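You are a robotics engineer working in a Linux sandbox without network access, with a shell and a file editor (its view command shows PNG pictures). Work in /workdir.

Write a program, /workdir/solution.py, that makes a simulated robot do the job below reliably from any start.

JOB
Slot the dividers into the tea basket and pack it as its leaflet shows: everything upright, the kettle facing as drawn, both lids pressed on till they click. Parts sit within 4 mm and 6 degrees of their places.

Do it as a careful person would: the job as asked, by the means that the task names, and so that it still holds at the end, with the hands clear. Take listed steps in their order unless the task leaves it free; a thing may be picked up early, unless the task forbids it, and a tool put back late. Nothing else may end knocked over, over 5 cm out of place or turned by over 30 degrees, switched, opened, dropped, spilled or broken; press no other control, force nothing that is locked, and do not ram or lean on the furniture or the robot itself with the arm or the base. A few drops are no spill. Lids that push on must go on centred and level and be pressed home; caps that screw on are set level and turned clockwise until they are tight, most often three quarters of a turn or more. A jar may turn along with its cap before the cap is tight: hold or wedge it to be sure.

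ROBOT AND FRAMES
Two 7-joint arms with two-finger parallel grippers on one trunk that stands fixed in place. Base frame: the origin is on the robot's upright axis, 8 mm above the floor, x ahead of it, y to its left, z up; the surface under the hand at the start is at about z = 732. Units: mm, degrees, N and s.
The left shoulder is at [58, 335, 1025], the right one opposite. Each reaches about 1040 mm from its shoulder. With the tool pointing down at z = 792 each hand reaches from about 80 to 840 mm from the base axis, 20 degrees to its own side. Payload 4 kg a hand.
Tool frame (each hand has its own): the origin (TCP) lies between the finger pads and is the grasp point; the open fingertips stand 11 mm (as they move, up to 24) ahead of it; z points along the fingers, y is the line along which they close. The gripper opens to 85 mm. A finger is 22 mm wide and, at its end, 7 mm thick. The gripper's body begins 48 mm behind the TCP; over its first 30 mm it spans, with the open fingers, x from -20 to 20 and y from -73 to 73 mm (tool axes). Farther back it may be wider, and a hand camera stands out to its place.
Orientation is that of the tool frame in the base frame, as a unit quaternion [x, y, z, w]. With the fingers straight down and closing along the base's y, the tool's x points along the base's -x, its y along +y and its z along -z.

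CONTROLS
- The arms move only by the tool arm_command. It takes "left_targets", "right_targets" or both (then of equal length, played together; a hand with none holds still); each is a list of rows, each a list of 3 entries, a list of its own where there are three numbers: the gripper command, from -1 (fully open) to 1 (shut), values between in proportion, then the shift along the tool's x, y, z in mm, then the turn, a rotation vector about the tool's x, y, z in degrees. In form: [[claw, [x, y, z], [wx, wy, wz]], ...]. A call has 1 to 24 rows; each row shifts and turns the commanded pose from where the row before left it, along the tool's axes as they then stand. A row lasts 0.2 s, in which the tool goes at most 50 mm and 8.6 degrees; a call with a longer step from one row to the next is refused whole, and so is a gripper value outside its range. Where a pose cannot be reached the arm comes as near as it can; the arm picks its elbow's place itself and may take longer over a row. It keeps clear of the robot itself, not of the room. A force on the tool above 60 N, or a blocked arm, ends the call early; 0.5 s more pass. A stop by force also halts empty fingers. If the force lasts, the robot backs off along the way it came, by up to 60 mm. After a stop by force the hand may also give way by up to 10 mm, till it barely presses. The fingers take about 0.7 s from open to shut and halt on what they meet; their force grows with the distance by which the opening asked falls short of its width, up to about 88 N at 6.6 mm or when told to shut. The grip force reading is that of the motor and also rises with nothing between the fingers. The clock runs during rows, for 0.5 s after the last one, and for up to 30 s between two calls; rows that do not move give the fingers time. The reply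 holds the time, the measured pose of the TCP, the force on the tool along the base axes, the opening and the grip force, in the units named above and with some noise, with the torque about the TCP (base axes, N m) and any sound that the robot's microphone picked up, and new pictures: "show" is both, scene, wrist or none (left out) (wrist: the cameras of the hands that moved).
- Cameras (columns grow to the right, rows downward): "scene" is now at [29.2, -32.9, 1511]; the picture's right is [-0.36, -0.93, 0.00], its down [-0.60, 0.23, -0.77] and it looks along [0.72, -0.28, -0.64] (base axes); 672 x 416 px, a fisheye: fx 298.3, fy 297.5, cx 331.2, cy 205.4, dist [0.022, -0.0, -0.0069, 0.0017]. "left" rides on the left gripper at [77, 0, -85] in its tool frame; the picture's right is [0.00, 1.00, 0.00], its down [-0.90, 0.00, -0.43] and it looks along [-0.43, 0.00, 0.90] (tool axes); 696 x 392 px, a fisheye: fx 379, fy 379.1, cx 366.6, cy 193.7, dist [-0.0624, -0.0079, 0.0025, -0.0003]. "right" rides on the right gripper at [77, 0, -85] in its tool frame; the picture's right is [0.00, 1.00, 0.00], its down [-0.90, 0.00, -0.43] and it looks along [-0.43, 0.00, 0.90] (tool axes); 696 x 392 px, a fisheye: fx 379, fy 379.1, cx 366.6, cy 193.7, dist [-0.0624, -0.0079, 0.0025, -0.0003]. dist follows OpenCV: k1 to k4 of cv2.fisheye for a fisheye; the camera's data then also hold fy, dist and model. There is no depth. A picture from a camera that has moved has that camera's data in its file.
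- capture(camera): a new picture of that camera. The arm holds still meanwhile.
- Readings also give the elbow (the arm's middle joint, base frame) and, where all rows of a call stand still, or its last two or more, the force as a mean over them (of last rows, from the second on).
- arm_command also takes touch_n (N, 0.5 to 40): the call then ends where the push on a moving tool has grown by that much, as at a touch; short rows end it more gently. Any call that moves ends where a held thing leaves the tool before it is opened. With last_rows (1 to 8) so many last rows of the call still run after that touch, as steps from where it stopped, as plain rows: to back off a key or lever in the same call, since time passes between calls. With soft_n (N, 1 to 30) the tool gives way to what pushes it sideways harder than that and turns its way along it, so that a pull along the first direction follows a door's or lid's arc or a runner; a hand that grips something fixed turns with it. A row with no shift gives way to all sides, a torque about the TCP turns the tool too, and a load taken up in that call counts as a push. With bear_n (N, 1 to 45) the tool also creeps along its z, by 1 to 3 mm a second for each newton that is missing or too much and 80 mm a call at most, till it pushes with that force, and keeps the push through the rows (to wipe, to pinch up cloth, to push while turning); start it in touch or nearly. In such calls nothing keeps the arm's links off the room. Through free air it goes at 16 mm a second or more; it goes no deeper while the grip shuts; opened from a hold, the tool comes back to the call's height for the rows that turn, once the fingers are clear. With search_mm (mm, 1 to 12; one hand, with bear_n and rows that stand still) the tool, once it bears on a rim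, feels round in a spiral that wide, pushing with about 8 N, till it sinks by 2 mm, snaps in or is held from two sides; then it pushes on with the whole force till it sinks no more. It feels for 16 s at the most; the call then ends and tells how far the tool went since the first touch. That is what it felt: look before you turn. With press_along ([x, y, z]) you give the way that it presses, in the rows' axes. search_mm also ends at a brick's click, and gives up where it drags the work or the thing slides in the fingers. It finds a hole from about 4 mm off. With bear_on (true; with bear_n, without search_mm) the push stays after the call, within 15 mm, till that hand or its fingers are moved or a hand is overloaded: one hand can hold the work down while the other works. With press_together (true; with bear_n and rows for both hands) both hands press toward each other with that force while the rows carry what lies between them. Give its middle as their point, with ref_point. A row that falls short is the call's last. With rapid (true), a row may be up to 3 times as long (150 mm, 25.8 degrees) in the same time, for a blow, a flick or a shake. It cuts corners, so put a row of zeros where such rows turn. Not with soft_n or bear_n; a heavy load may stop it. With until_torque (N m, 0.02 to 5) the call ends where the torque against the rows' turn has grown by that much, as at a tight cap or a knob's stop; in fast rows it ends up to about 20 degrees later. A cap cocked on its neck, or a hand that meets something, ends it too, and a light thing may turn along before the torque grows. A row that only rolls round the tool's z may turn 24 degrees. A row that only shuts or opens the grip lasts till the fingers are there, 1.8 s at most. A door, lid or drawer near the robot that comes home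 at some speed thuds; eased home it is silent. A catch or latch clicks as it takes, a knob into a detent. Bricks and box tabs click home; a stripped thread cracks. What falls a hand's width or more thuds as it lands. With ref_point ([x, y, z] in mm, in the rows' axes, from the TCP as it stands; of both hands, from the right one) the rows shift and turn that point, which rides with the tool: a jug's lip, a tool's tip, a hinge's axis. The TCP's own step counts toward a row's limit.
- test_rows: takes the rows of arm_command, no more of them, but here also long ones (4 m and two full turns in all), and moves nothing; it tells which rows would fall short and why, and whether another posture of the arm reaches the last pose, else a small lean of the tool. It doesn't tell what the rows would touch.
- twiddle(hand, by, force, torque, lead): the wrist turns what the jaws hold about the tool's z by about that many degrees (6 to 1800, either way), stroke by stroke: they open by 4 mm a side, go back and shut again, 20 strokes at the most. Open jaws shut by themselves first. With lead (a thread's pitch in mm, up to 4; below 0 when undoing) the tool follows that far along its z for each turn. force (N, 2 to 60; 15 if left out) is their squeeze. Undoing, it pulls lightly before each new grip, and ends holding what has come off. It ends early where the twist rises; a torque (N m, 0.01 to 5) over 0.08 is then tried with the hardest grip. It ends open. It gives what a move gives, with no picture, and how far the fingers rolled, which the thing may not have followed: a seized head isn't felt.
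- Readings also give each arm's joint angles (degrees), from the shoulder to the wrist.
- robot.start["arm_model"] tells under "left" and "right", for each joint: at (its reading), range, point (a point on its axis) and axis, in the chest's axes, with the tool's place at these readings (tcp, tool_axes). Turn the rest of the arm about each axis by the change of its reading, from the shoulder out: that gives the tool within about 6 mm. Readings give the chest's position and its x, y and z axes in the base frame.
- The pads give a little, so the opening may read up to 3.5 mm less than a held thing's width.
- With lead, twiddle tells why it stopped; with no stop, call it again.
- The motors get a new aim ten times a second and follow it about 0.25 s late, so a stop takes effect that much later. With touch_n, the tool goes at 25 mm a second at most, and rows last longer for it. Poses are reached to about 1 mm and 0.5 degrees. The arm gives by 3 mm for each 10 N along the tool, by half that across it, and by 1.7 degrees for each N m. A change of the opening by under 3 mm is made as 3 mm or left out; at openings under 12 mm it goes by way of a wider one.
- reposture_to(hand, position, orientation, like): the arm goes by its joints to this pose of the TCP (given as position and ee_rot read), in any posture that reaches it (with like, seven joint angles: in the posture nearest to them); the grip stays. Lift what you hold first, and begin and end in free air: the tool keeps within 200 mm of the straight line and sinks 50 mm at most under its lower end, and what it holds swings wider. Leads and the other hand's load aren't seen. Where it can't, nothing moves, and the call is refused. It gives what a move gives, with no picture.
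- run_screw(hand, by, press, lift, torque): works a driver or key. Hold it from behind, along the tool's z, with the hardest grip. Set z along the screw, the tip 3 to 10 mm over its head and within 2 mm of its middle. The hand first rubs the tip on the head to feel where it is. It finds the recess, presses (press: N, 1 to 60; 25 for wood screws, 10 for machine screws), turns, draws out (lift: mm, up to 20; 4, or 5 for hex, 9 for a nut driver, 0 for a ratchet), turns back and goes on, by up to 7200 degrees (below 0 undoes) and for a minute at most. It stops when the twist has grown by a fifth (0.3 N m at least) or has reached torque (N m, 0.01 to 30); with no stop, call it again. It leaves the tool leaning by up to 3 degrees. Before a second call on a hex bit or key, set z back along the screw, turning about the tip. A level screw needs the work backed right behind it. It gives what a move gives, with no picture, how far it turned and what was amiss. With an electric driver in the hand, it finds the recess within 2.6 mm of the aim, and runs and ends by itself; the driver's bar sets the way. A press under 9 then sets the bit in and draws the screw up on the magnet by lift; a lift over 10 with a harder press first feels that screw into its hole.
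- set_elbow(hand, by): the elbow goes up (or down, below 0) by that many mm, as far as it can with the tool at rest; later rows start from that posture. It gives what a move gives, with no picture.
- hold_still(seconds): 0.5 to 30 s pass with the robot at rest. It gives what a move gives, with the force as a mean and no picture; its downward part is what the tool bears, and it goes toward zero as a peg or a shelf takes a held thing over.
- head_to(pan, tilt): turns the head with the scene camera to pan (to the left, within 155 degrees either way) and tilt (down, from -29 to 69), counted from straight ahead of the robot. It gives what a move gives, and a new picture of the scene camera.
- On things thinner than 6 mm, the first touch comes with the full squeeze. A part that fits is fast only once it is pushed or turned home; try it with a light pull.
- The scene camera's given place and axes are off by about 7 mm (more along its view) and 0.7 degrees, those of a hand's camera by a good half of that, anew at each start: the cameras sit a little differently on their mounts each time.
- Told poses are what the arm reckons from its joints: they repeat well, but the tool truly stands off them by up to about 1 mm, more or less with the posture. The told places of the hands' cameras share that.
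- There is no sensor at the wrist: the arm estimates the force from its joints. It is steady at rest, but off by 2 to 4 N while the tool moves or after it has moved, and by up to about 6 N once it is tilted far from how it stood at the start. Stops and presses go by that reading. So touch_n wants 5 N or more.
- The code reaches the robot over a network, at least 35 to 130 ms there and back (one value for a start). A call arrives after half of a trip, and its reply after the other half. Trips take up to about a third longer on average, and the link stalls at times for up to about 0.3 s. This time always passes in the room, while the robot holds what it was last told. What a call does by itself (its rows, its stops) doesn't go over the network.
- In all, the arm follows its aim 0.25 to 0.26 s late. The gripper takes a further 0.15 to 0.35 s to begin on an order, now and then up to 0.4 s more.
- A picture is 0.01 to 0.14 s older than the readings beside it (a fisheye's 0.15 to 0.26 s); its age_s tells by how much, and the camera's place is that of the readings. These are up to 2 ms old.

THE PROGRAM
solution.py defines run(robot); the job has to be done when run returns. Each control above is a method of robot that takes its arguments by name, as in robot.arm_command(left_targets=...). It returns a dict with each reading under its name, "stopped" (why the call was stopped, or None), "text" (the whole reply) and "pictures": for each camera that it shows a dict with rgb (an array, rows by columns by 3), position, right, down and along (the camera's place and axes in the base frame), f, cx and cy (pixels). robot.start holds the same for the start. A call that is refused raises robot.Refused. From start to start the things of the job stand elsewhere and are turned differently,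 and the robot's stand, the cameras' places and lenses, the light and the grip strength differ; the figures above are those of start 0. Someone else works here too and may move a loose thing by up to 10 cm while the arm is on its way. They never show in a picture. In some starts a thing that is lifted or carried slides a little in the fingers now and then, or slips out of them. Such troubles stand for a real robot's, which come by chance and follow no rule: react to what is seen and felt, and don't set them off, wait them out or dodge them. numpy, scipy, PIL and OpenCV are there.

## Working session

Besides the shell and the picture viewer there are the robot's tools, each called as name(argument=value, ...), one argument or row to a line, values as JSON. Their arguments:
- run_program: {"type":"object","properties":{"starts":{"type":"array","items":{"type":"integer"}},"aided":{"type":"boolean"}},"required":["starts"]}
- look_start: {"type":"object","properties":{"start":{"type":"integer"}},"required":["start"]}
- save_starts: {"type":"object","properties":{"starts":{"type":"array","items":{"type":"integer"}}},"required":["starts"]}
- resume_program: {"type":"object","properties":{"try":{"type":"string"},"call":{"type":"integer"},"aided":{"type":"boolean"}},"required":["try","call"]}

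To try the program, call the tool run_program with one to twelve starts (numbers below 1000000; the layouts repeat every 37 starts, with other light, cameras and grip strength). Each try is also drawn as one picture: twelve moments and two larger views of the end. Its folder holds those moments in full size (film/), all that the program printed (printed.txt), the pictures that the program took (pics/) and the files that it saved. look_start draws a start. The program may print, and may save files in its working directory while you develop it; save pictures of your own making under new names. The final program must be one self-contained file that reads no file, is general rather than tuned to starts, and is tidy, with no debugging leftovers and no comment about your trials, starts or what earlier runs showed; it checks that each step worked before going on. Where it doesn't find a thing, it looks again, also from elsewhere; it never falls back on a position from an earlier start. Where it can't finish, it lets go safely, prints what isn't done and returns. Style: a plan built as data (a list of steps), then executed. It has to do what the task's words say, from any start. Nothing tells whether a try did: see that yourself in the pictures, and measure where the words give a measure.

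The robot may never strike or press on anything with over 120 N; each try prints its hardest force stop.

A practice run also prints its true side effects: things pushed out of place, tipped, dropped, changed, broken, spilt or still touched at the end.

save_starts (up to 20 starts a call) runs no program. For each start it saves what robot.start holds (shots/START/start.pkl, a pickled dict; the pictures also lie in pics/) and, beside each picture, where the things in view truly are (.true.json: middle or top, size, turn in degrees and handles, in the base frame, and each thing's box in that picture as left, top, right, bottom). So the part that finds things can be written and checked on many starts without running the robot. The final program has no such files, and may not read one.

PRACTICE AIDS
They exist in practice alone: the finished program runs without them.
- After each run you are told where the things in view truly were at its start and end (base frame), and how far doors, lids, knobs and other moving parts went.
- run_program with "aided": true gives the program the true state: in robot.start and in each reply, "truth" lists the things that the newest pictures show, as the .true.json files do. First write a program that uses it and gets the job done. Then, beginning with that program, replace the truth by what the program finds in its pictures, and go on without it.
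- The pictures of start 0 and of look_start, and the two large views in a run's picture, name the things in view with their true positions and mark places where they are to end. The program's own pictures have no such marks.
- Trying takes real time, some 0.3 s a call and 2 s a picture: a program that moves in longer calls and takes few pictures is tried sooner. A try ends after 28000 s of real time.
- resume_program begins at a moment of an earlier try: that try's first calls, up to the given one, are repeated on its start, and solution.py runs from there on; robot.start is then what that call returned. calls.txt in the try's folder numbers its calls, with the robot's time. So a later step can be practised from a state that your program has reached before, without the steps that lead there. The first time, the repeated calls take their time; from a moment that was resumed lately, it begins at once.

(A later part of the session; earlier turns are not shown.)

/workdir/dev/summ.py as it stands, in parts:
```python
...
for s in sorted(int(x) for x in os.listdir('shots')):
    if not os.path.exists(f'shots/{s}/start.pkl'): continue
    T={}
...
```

```bash
cd /workdir; cat > dev/mont.py <<'E'
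import sys,pickle,cv2,numpy as np
def montage(ims,cols,scale=1):
    h=max(i.shape[0] for i in ims); w=max(i.shape[1] for i in ims)
    rows=(len(ims)+cols-1)//cols
    M=np.zeros((rows*h,cols*w,3),np.uint8)
    for k,i in enumerate(ims): M[k//cols*h:k//cols*h+i.shape[0],k%cols*w:k%cols*w+i.shape[1]]=i
    return cv2.resize(M,None,fx=scale,fy=scale,interpolation=cv2.INTER_AREA if scale<1 else cv2.INTER_CUBIC)
if __name__=='__main__':
    ims=[]
    for s in sys.argv[3:]:
        d=pickle.load(open(f'shots/{s}/start.pkl','rb'))
        im=d['pictures'][sys.argv[2]]['rgb'][...,::-1].copy()
        cv2.putText(im,s,(5,25),0,0.9,(0,255,255),2); ims.append(im)
    cv2.imwrite(sys.argv[1],montage(ims,3))
E
mkdir -p v; python3 dev/mont.py v/a.png scene 2 3 5 6 7 8 9 10 11
```

```text
(no output)
```

View /workdir/v/a.png

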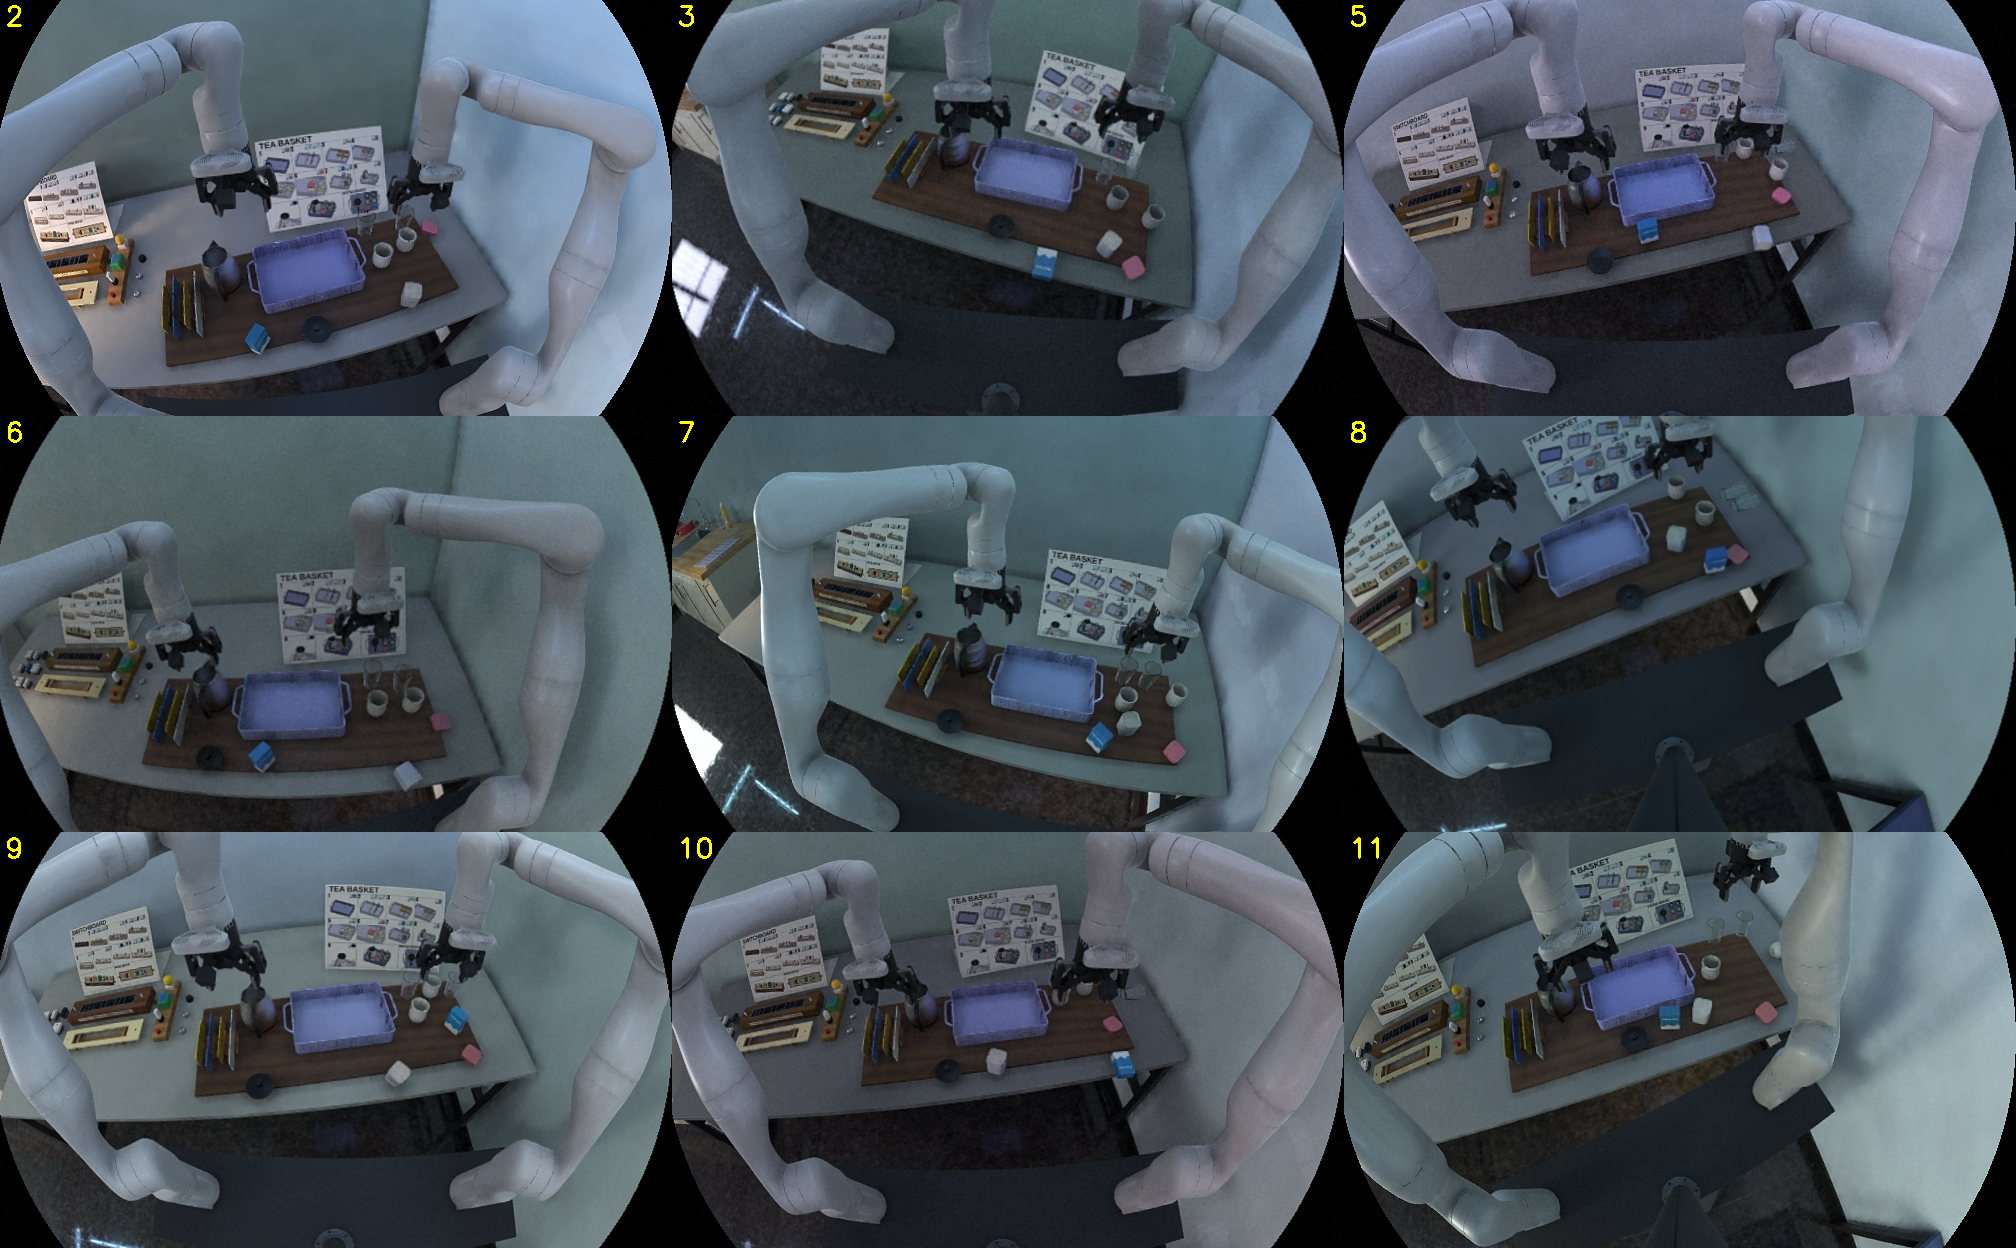

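```bash
cd /workdir; cat > dev/lib0.py <<'E'
import numpy as np, cv2, pickle
from scipy.spatial.transform import Rotation as Rot
def rz(a): return Rot.from_euler('z',a,degrees=True).as_matrix()
def ry(a): return Rot.from_euler('y',a,degrees=True).as_matrix()
def rx(a): return Rot.from_euler('x',a,degrees=True).as_matrix()
DOWN=np.diag([-1.,1,-1])
CAM=np.array([77.,0,-85]); 
class Bot:
    def __init__(s,robot):
        s.r=robot; s.last=robot.start; s.claw={'left':-1,'right':-1}; s.log=[]
    def pose(s,h): return np.array(s.last[h+'_position']),Rot.from_quat(s.last[h+'_ee_rot']).as_matrix()
    def move(s,h,p,R,claw=None,step=48,turn=8.4,**kw):
        if claw is not None: s.claw[h]=claw
        p0,R0=s.pose(h); p=np.array(p,float)
        w=Rot.from_matrix(R0.T@R).as_rotvec(degrees=True)
        n=int(max(1,np.ceil(np.linalg.norm(p-p0)/step),np.ceil(np.linalg.norm(w)/turn)))
        rows=[];Rc=R0
        for i in range(n):
            rows.append([s.claw[h],(Rc.T@(p-p0)/n).tolist(),(w/n).tolist()])
            Rc=Rc@Rot.from_rotvec(w/n,degrees=True).as_matrix()
        for i in range(0,n,24):
            s.last=s.r.arm_command(**{h+'_targets':rows[i:i+24]},**kw)
            if s.last['stopped']: print('stopped',s.last['stopped']); break
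        p1,R1=s.pose(h)
        print(h,'to',p.round(1),'err',(p1-p).round(1),np.round(Rot.from_matrix(R1.T@R).magnitude()*57.3,1),s.last[h+'_joint angles'],s.last['time_s'])
    def snap(s,h,name):
        r=s.r.capture(camera=h); s.log.append((name,h,{k:v for k,v in r.items()}))
        cv2.imwrite(name+'.png',r['pictures'][h]['rgb'][...,::-1]); return r
    def look(s,h,target,dist,yaw,pitch,name):
        # camera looks at target; pitch = angle of view from vertical
        R=rz(yaw)@ry(-(pitch-25.46))@DOWN
        along=R@np.array([-.43,0,.903])
        s.move(h,np.array(target)-along*dist-R@CAM,R)
        return s.snap(h,name)
E
cat dev/lib0.py > solution.py; cat >> solution.py <<'E'
def run(robot):
    b=Bot(robot)
    T=robot.start['truth']
    print(T)
    b.move('left',[400,350,1100],DOWN)
    L=np.array([820,-130,880.])
    b.look('right',L,330,0,65,'leaf0')
    i=0
    for dz in (60,-50):
        for dy in (110,0,-110):
            b.look('right',L+[dz*.3,dy,dz],175,0,70,'leaf_%d'%i); i+=1
    b.move('right',[500,-100,1000],DOWN)
    b.look('right',[550,13,750],330,0,0,'bask0')
    b.look('right',[550,13,750],250,0,25,'bask1')
    b.look('right',[640,13,780],170,0,45,'bask2')
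    b.look('right',[550,-130,780],190,-90,45,'bask3')
    b.look('right',[525,-227,790],190,0,40,'cup')
    b.look('right',[625,-265,790],190,0,40,'glass')
    b.look('right',[449,-237,790],180,0,40,'tub')
    b.look('right',[392,-391,757],170,0,40,'tublid')
    b.look('right',[389,-153,790],200,0,40,'tissue')
    b.move('right',[450,-350,1050],DOWN)
    b.look('left',[574,256,830],260,0,0,'kettle0')
    b.look('left',[574,256,830],260,90,45,'kettle1')
    b.look('left',[515,390,780],230,90,50,'div1')
    b.look('left',[515,390,780],230,0,10,'div0')
    b.look('left',[365,247,766],170,0,40,'klid')
    pickle.dump(b.log,open('log.pkl','wb'))
    print(b.last['text'])
E
grep -A18 '^== 7' dev/summ.txt | head -0; python3 - <<'E'
import json,glob
for s in range(37):
  seen=set()
  for f in glob.glob(f'/workdir/shots/{s}/pics/*.true.json'):
    for t in json.load(open(f))['things']:
        if 'leaflet' in t['name'] and 0 not in seen: print(s,t); seen.add(0)
E
```

```text
2 {'name': 'tea basket leaflet', 'centre': [807.0, -106.0, 876.0], 'size': [420.0, 193.0, 265.0], 'yaw': -84.0, 'tilt': 0, 'foot_top_z': [743.0, 1008.0], 'box': [254, 126, 388, 233]}
3 {'name': 'tea basket leaflet', 'centre': [843.0, -229.0, 876.0], 'size': [420.0, 193.0, 265.0], 'yaw': -108.0, 'tilt': 0, 'foot_top_z': [743.0, 1008.0], 'box': [351, 49, 499, 166]}
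21 {'name': 'tea basket leaflet', 'centre': [789.0, -10.0, 867.0], 'size': [420.0, 193.0, 265.0], 'yaw': -87.0, 'tilt': 0, 'foot_top_z': [735.0, 1000.0], 'box': [359, 163, 497, 283]}
26 {'name': 'tea basket leaflet', 'centre': [788.0, -262.0, 873.0], 'size': [420.0, 193.0, 265.0], 'yaw': -99.0, 'tilt': 0, 'foot_top_z': [740.0, 1005.0], 'box': [278, 58, 416, 152]}
```

run_program(
  starts=[7],
  aided=true,
)

```text
start 7: the program ran to its end; ended at 54 s after 45 calls; force stops 0; side effects: none; picture: runs/004_start7/film.png
truly, at the start (base frame, mm): purple tea basket middle [550.0, 13.0, 779.0], turned -90.0 degrees; short yellow divider middle [515.0, 441.0, 778.0], turned 0.0 degrees; notched blue divider middle [515.0, 407.0, 778.0], turned 0.0 degrees; short yellow divider middle [515.0, 373.0, 778.0], turned 0.0 degrees; plain white divider middle [515.0, 339.0, 778.0], turned 0.0 degrees; small travel kettle middle [574.0, 256.0, 811.0], turned -90.0 degrees; small tea glass middle [625.0, -227.0, 793.0], turned 90.0 degrees; small fluted cup middle [525.0, -227.0, 783.0], turned 90.0 degrees; small tea glass middle [621.0, -306.0, 793.0], turned -155.0 degrees; small fluted cup middle [568.0, -399.0, 783.0], turned -178.0 degrees; square sugar tub middle [449.0, -237.0, 780.0], turned 104.0 degrees; blue tissue pack middle [389.0, -153.0, 790.0], turned -132.0 degrees; black kettle lid middle [365.0, 247.0, 766.0], turned -62.0 degrees; pink tub lid middle [392.0, -391.0, 757.0], turned -45.0 degrees; wooden packing board middle [515.0, 28.0, 745.0], turned -90.0 degrees; divider stand middle [515.0, 390.0, 759.0], turned -90.0 degrees
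truly, at the end (base frame, mm): purple tea basket middle [550.0, 13.0, 779.0], turned -90.0 degrees; short yellow divider middle [515.0, 441.0, 778.0], turned 0.0 degrees; notched blue divider middle [515.0, 407.0, 778.0], turned 0.0 degrees; short yellow divider middle [515.0, 373.0, 778.0], turned 0.0 degrees; plain white divider middle [515.0, 339.0, 778.0], turned 0.0 degrees; small travel kettle middle [574.0, 256.0, 811.0], turned -90.0 degrees; small tea glass middle [625.0, -227.0, 793.0], turned 90.0 degrees; small fluted cup middle [525.0, -227.0, 783.0], turned 90.0 degrees; small tea glass middle [621.0, -306.0, 793.0], turned -155.0 degrees; small fluted cup middle [568.0, -399.0, 783.0], turned -178.0 degrees; square sugar tub middle [449.0, -237.0, 780.0], turned 104.0 degrees; blue tissue pack middle [389.0, -153.0, 790.0], turned -132.0 degrees; black kettle lid middle [365.0, 247.0, 766.0], turned -62.0 degrees; pink tub lid middle [392.0, -391.0, 757.0], turned -45.0 degrees; divider stand middle [515.0, 390.0, 759.0], turned -90.0 degrees; wooden packing board middle [515.0, 28.0, 745.0], turned -90.0 degrees
.0, 19.1, 78.0] 14.1
right to [ 500. -100. 1000.] err [-1.1  0.  -2.4] 0.4 [-3.7, 38.9, -58.4, 78.4, 33.2, 80.2, 126.1] 17.4
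right to [583.   13.  970.2] err [-19.6 -24.9   7.6] 6.0 [23.7, 65.4, -34.4, 15.7, 19.8, 117.6, 143.2] 20.6
right to [520.6  13.  891. ] err [ 0.9 -0.6  0.2] 0.2 [16.3, 50.7, -42.8, 69.4, 33.0, 72.3, 121.8] 22.3
right to [620.8  13.  845.9] err [-0.7  0.8  0.1] 0.5 [20.2, 51.7, -32.4, 75.4, 49.2, 51.4, 112.2] 23.8
right to [550.  -96.6 860. ] err [-0.4  0.5 -0.3] 0.6 [28.2, 49.8, -12.7, 69.2, 25.9, 75.6, 42.5] 26.7
right to [ 498.7 -227.   872.6] err [-0.  -0.4  0.5] 0.6 [-12.4, 29.4, -39.1, 114.5, 43.5, 35.3, 125.0] 29.7
right to [ 598.7 -265.   872.6] err [ 0.2 -0.5 -1.3] 0.6 [-17.4, 40.0, -40.3, 96.5, 41.7, 43.8, 138.2] 31.0
right to [ 429.1 -237.   865. ] err [-1.5 -0.1  0.6] 0.4 [-12.5, 22.7, -38.5, 127.3, 45.5, 28.0, 118.1] 32.5
right to [ 378.6 -391.   824.3] err [ 2.2  0.3 -0.3] 0.4 [-38.9, 23.8, -31.2, 139.2, 58.1, 10.8, 135.3] 34.7
right to [ 356.3 -153.   880.3] err [ 0.3 -0.7 -0.5] 0.3 [5.1, 18.2, -41.3, 129.7, 43.6, 33.2, 99.8] 37.3
right to [ 450. -350. 1050.] err [-0.7  0.5 -0.5] 0.2 [-48.1, 22.6, -64.0, 91.2, 20.4, 79.3, 161.9] 40.2
left to [607.  256.  980.2] err [-7.6  2.8  2.9] 1.1 [4.8, 58.3, -5.1, 28.6, 0.8, 117.4, 171.7] 43.6
left to [574.  173.1 959.5] err [-0.3  1.3 -0.1] 0.0 [37.4, 41.5, 21.6, 66.8, 4.3, 80.6, 68.9] 46.7
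left to [515.  319.1 882.5] err [ 0.1 -0.5  0.7] 0.4 [33.3, 36.0, 25.6, 97.0, 10.9, 55.4, 71.9] 48.4
left to [526.6 390.  904.1] err [ 1.  -1.4 -0.1] 0.6 [-17.3, 42.2, -20.7, 76.3, 14.2, 79.4, 175.6] 51.5
left to [351.6 247.  833.3] err [0.4 0.2 0.3] 0.4 [12.5, 17.3, -10.3, 142.4, 50.1, 11.2, 109.1] 53.9
time_s: 53.9
left_position: [352.0, 247.2, 833.6]
left_ee_rot: [-0.003, 0.992, 0.001, 0.125]
left_wrist_force: [-0.8, -0.6, -0.9]
left_torque: [0.03, -0.07, 0.02]
left_finger_gap: 85.2
left_finger_force: 0.0
left_joint angles: [12.5, 17.3, -10.3, 142.4, 50.1, 11.2, 109.1]
left_elbow: [182.0, 309.0, 1427.1]
right_position: [449.6, -349.5, 1049.9]
right_ee_rot: [0.001, 1.0, 0.001, -0.001]
right_wrist_force: [-2.1, -2.0, 1.0]
right_torque: [0.09, -0.2, -0.11]
right_finger_gap: 85.2
right_finger_force: 0.0
right_joint angles: [-48.0, 22.6, -63.9, 91.0, 20.4, 79.4, 161.9]
right_elbow: [158.0, -452.0, 1415.0]
left joints allow a turn about the tool's z of: [90.0, -360.0]
chest position: [-0.1, 0.0, 1024.8]
chest axes: [[1.0, 0.0, 0.0], [0.0, 1.0, 0.0], [0.0, 0.0, 1.0]]
head pan, tilt: [13.5, 43.3]
```

```bash
cd /workdir; ls runs/004_start7 runs/004_start7/*/ | head -120; head -c 1500 runs/004_start7/printed.txt; head -20 runs/004_start7/calls.txt
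```

```text
runs/004_start7:
bask0.png
bask1.png
bask2.png
bask3.png
calls.txt
cup.png
div0.png
div1.png
film
film.png
glass.png
kettle0.png
kettle1.png
klid.png
leaf0.png
leaf_0.png
leaf_1.png
leaf_2.png
leaf_3.png
leaf_4.png
leaf_5.png
log.pkl
pics
printed.txt
solution.py
tissue.png
tub.png
tublid.png

runs/004_start7/film/:
00_0s.png
01_5s.png
02_11s.png
03_17s.png
04_22s.png
05_30s.png
06_30s.png
07_35s.png
08_40s.png
09_47s.png
10_54s.png
11_54s.png

runs/004_start7/pics/:
000_left.json
000_left.png
000_right.json
000_right.png
000_scene.json
000_scene.png
003_right.json
003_right.png
006_right.json
006_right.png
008_right.json
008_right.png
010_right.json
010_right.png
013_right.json
013_right.png
015_right.json
015_right.png
017_right.json
017_right.png
021_right.json
021_right.png
023_right.json
023_right.png
026_right.json
026_right.png
028_right.json
028_right.png
031_right.json
031_right.png
033_right.json
033_right.png
035_right.json
035_right.png
038_right.json
038_right.png
040_right.json
040_right.png
044_left.json
044_left.png
047_left.json
047_left.png
049_left.json
049_left.png
051_left.json
051_left.png
054_left.json
054_left.png
[{'name': 'purple tea basket', 'centre': [550.0, 13.0, 779.0], 'size': [336.0, 200.0, 56.0], 'yaw': -90.0, 'tilt': 0, 'foot_top_z': [750.0, 807.0]}, {'name': 'short yellow divider', 'centre': [515.0, 441.0, 778.0], 'size': [141.0, 3.0, 44.0], 'yaw': 0.0, 'tilt': 0, 'foot_top_z': [756.0, 800.0]}, {'name': 'notched blue divider', 'centre': [515.0, 407.0, 778.0], 'size': [193.0, 3.0, 44.0], 'yaw': 0.0, 'tilt': 0, 'foot_top_z': [756.0, 800.0]}, {'name': 'short yellow divider', 'centre': [515.0, 373.0, 778.0], 'size': [141.0, 3.0, 44.0], 'yaw': 0.0, 'tilt': 0, 'foot_top_z': [756.0, 800.0]}, {'name': 'plain white divider', 'centre':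 [515.0, 339.0, 778.0], 'size': [193.0, 3.0, 44.0], 'yaw': 0.0, 'tilt': 0, 'foot_top_z': [756.0, 800.0]}, {'name': 'small travel kettle', 'centre': [574.0, 256.0, 811.0], 'size': [102.0, 160.0, 121.0], 'yaw': -90.0, 'tilt': 0, 'foot_top_z': [750.0, 871.0], 'handles': [[504.0, 256.0, 820.0]]}, {'name': 'small tea glass', 'centre': [625.0, -227.0, 793.0], 'size': [56.0, 56.0, 84.0], 'yaw': 90.0, 'tilt': 0, 'foot_top_z': [750.0, 835.0]}, {'name': 'small fluted cup', 'centre': [525.0, -227.0, 783.0], 'size': [56.0, 56.0, 66.0], 'yaw': 90.0, 'tilt': 0, 'foot_top_z': [750.0, 816.0]}, {'name': 'small tea glass', 'centre': [621.0, -306.0, 793.0], 'size': [56.0, 56.0, 84.0], 'yaw': -155.0, 'tilt': 0, 'foot_top_z': [750.0, 835.0]}, {'name': 'small fluted cup', 'centre': [568.0, -399.0, 783.0], 'size': [56.0, 56.0, 66.0], 'yaw': -178.0, 'tilt': 0, 'foot_top_z': [751 2.1 s arm_command
2 3.7 s arm_command
3 3.8 s capture
4 5.2 s arm_command
5 5.3 s capture
6 7.2 s arm_command
7 7.3 s capture
8 8.7 s arm_command
9 8.8 s capture
10 11.4 s arm_command
11 11.4 s capture
12 12.7 s arm_command
13 12.7 s capture
14 14.1 s arm_command
15 14.2 s capture
16 17.4 s arm_command
17 20.6 s arm_command
18 20.6 s capture
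19 22.3 s arm_command
20 22.4 s capture
```

```bash
cd /workdir; cat > dev/m.py <<'E'
import sys,cv2,numpy as np
sys.path.insert(0,'/workdir/dev')
from mont import montage
# m.py out cols scale rot files...
out,cols,scale,rot=sys.argv[1],int(sys.argv[2]),float(sys.argv[3]),int(sys.argv[4])
ims=[]
for f in sys.argv[5:]:
    im=cv2.imread(f)
    if rot: im=im[::-1,::-1].copy()
    cv2.putText(im,f.split('/')[-1][:-4],(5,18),0,0.6,(0,255,255),1); ims.append(im)
cv2.imwrite(out,montage(ims,cols,scale))
E
R=runs/004_start7; python3 dev/m.py v/a.png 1 2.5 1 $R/leaf0.png;  python3 dev/m.py v/b.png 2 1.4 1 $R/leaf_[0-5].png
```

```text
(no output)
```

View /workdir/v/a.png

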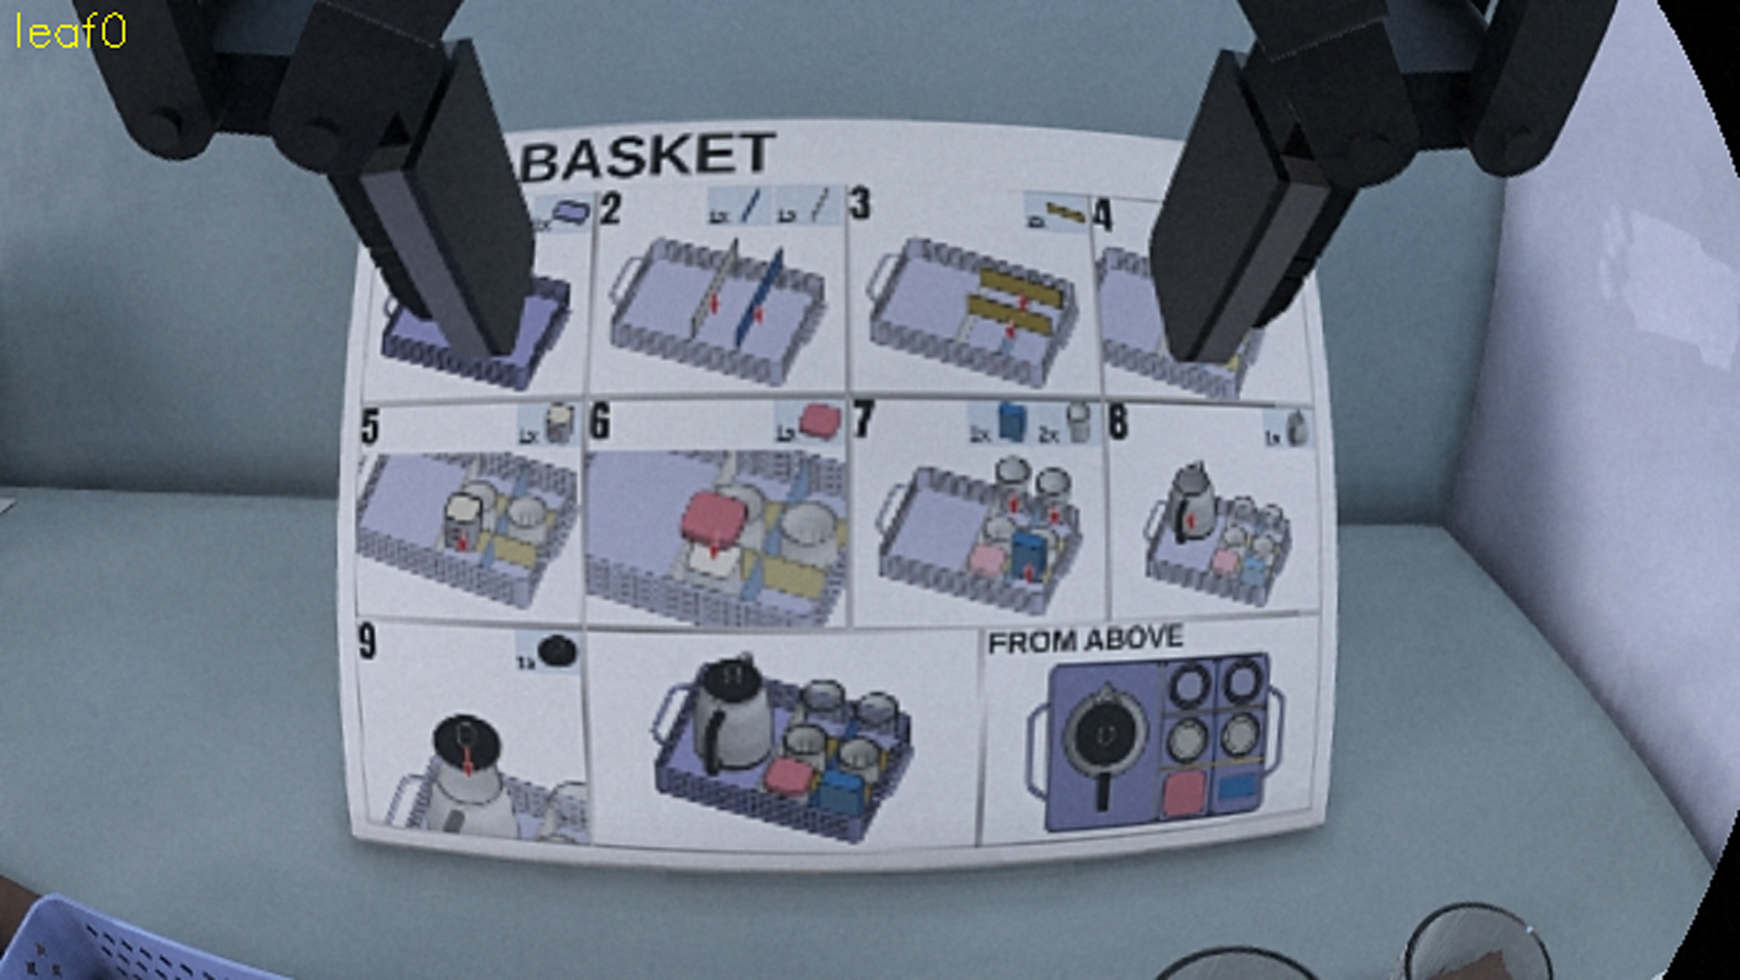

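View /workdir/v/b.png

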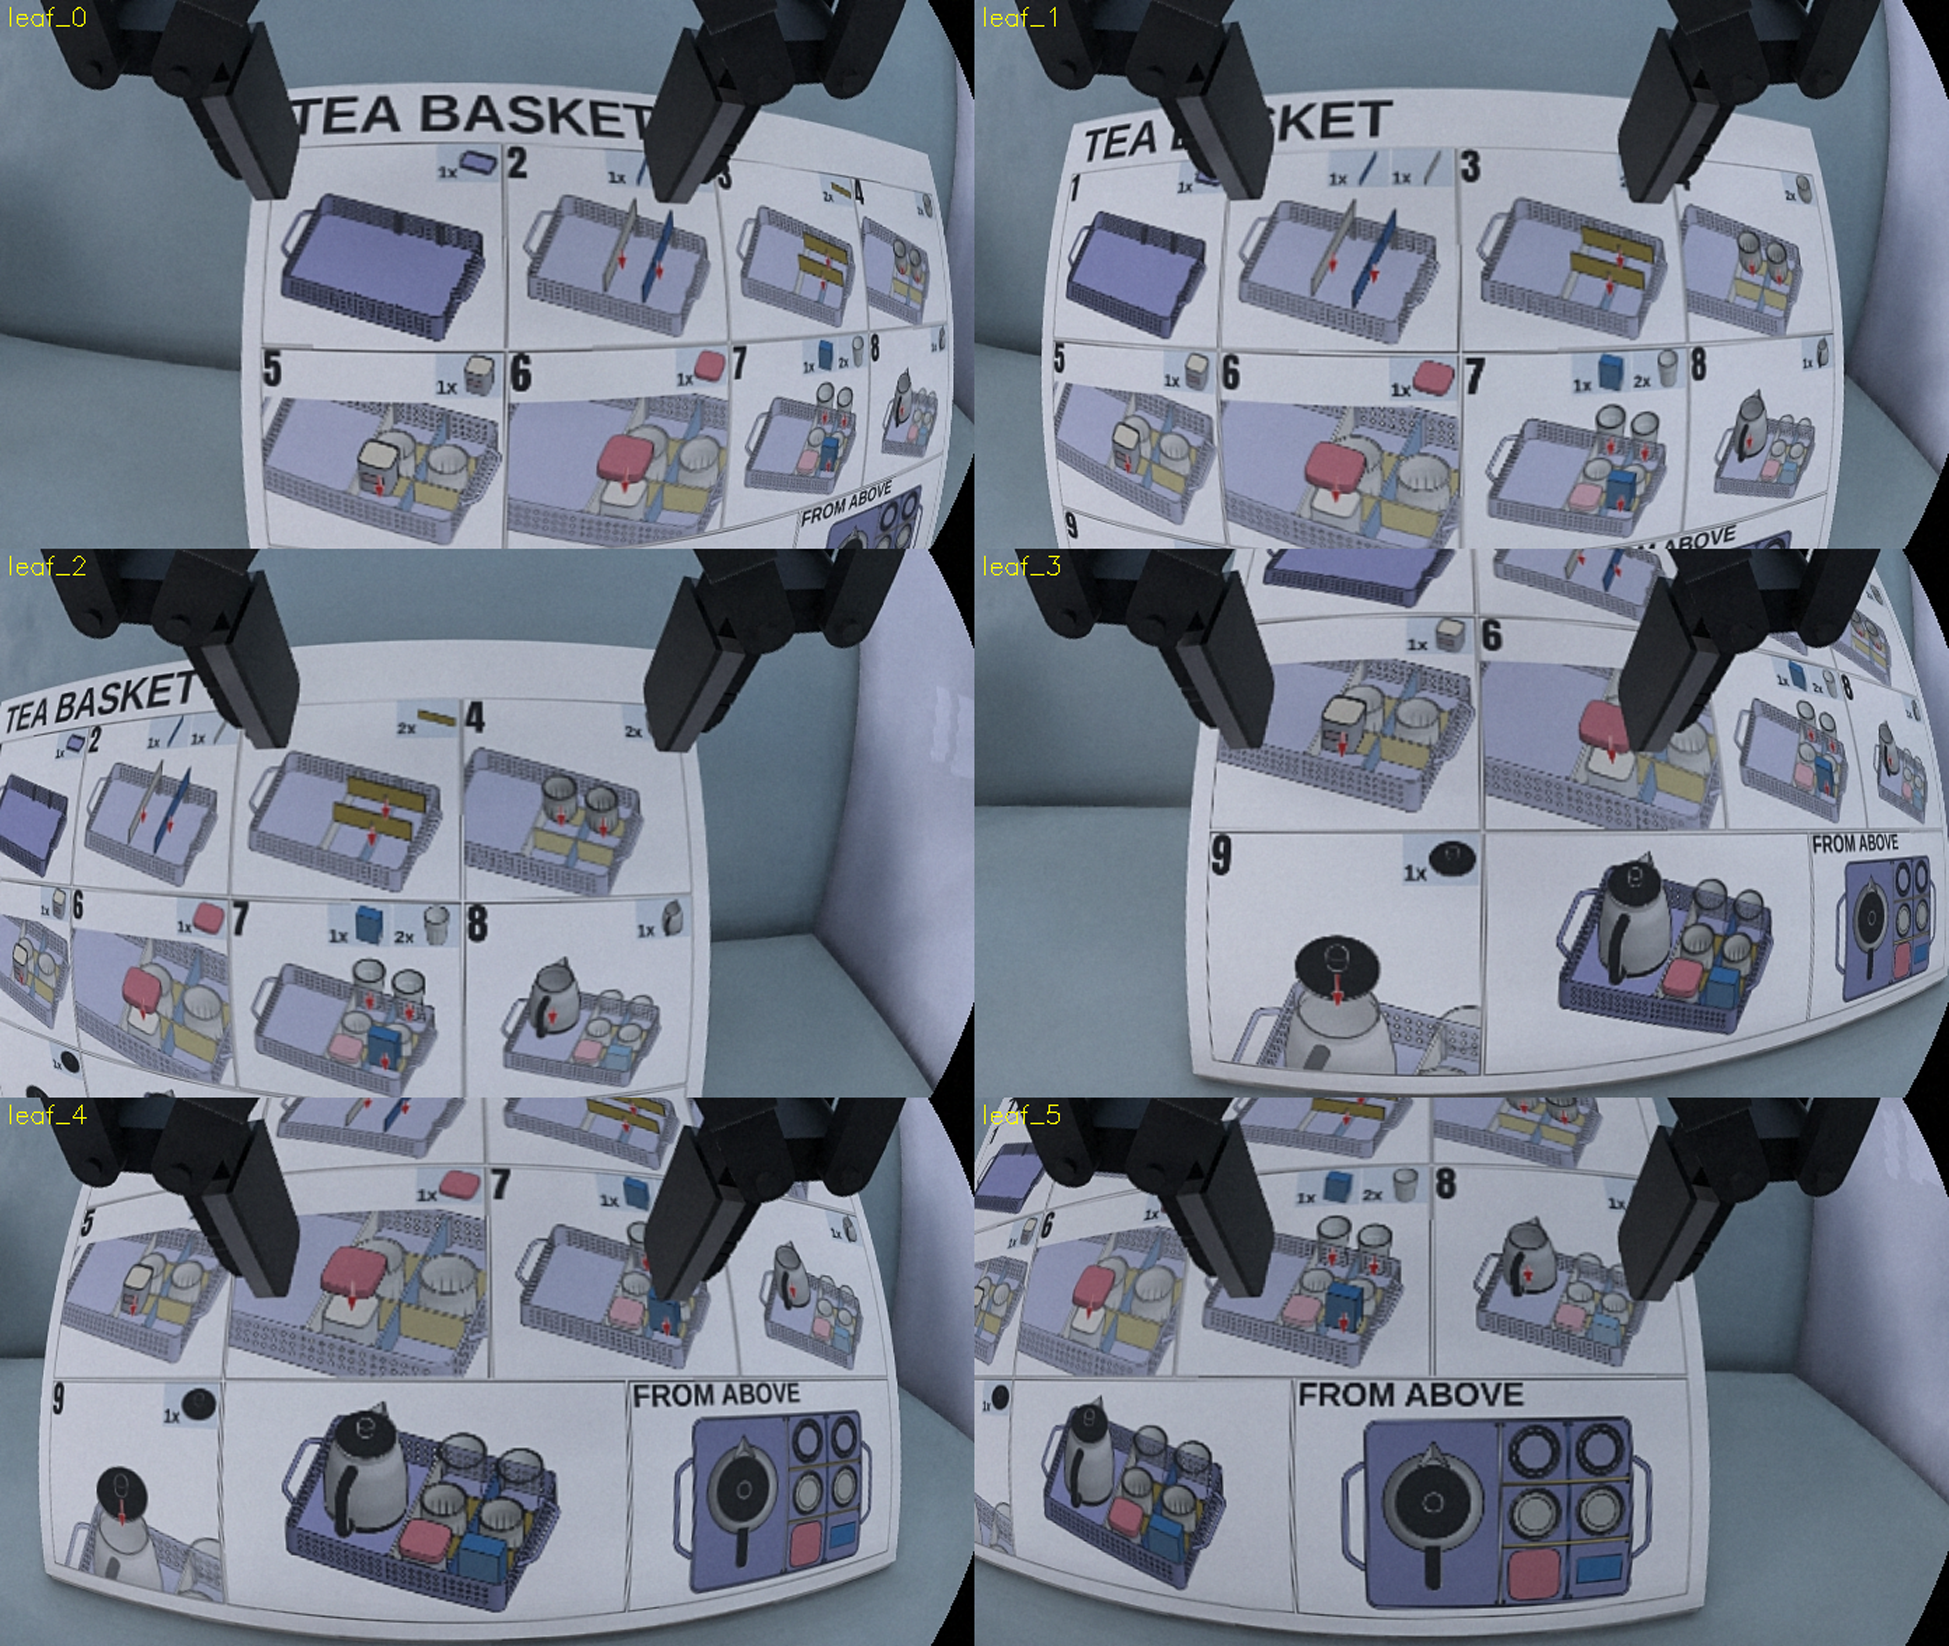

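```bash
cd /workdir; R=runs/004_start7; python3 dev/m.py v/a.png 2 1.4 1 $R/bask[0-3].png $R/div[01].png;  python3 dev/m.py v/b.png 2 1.3 1 $R/{cup,glass,tub,tublid,tissue,klid,kettle0,kettle1}.png
```

```text
(no output)
```

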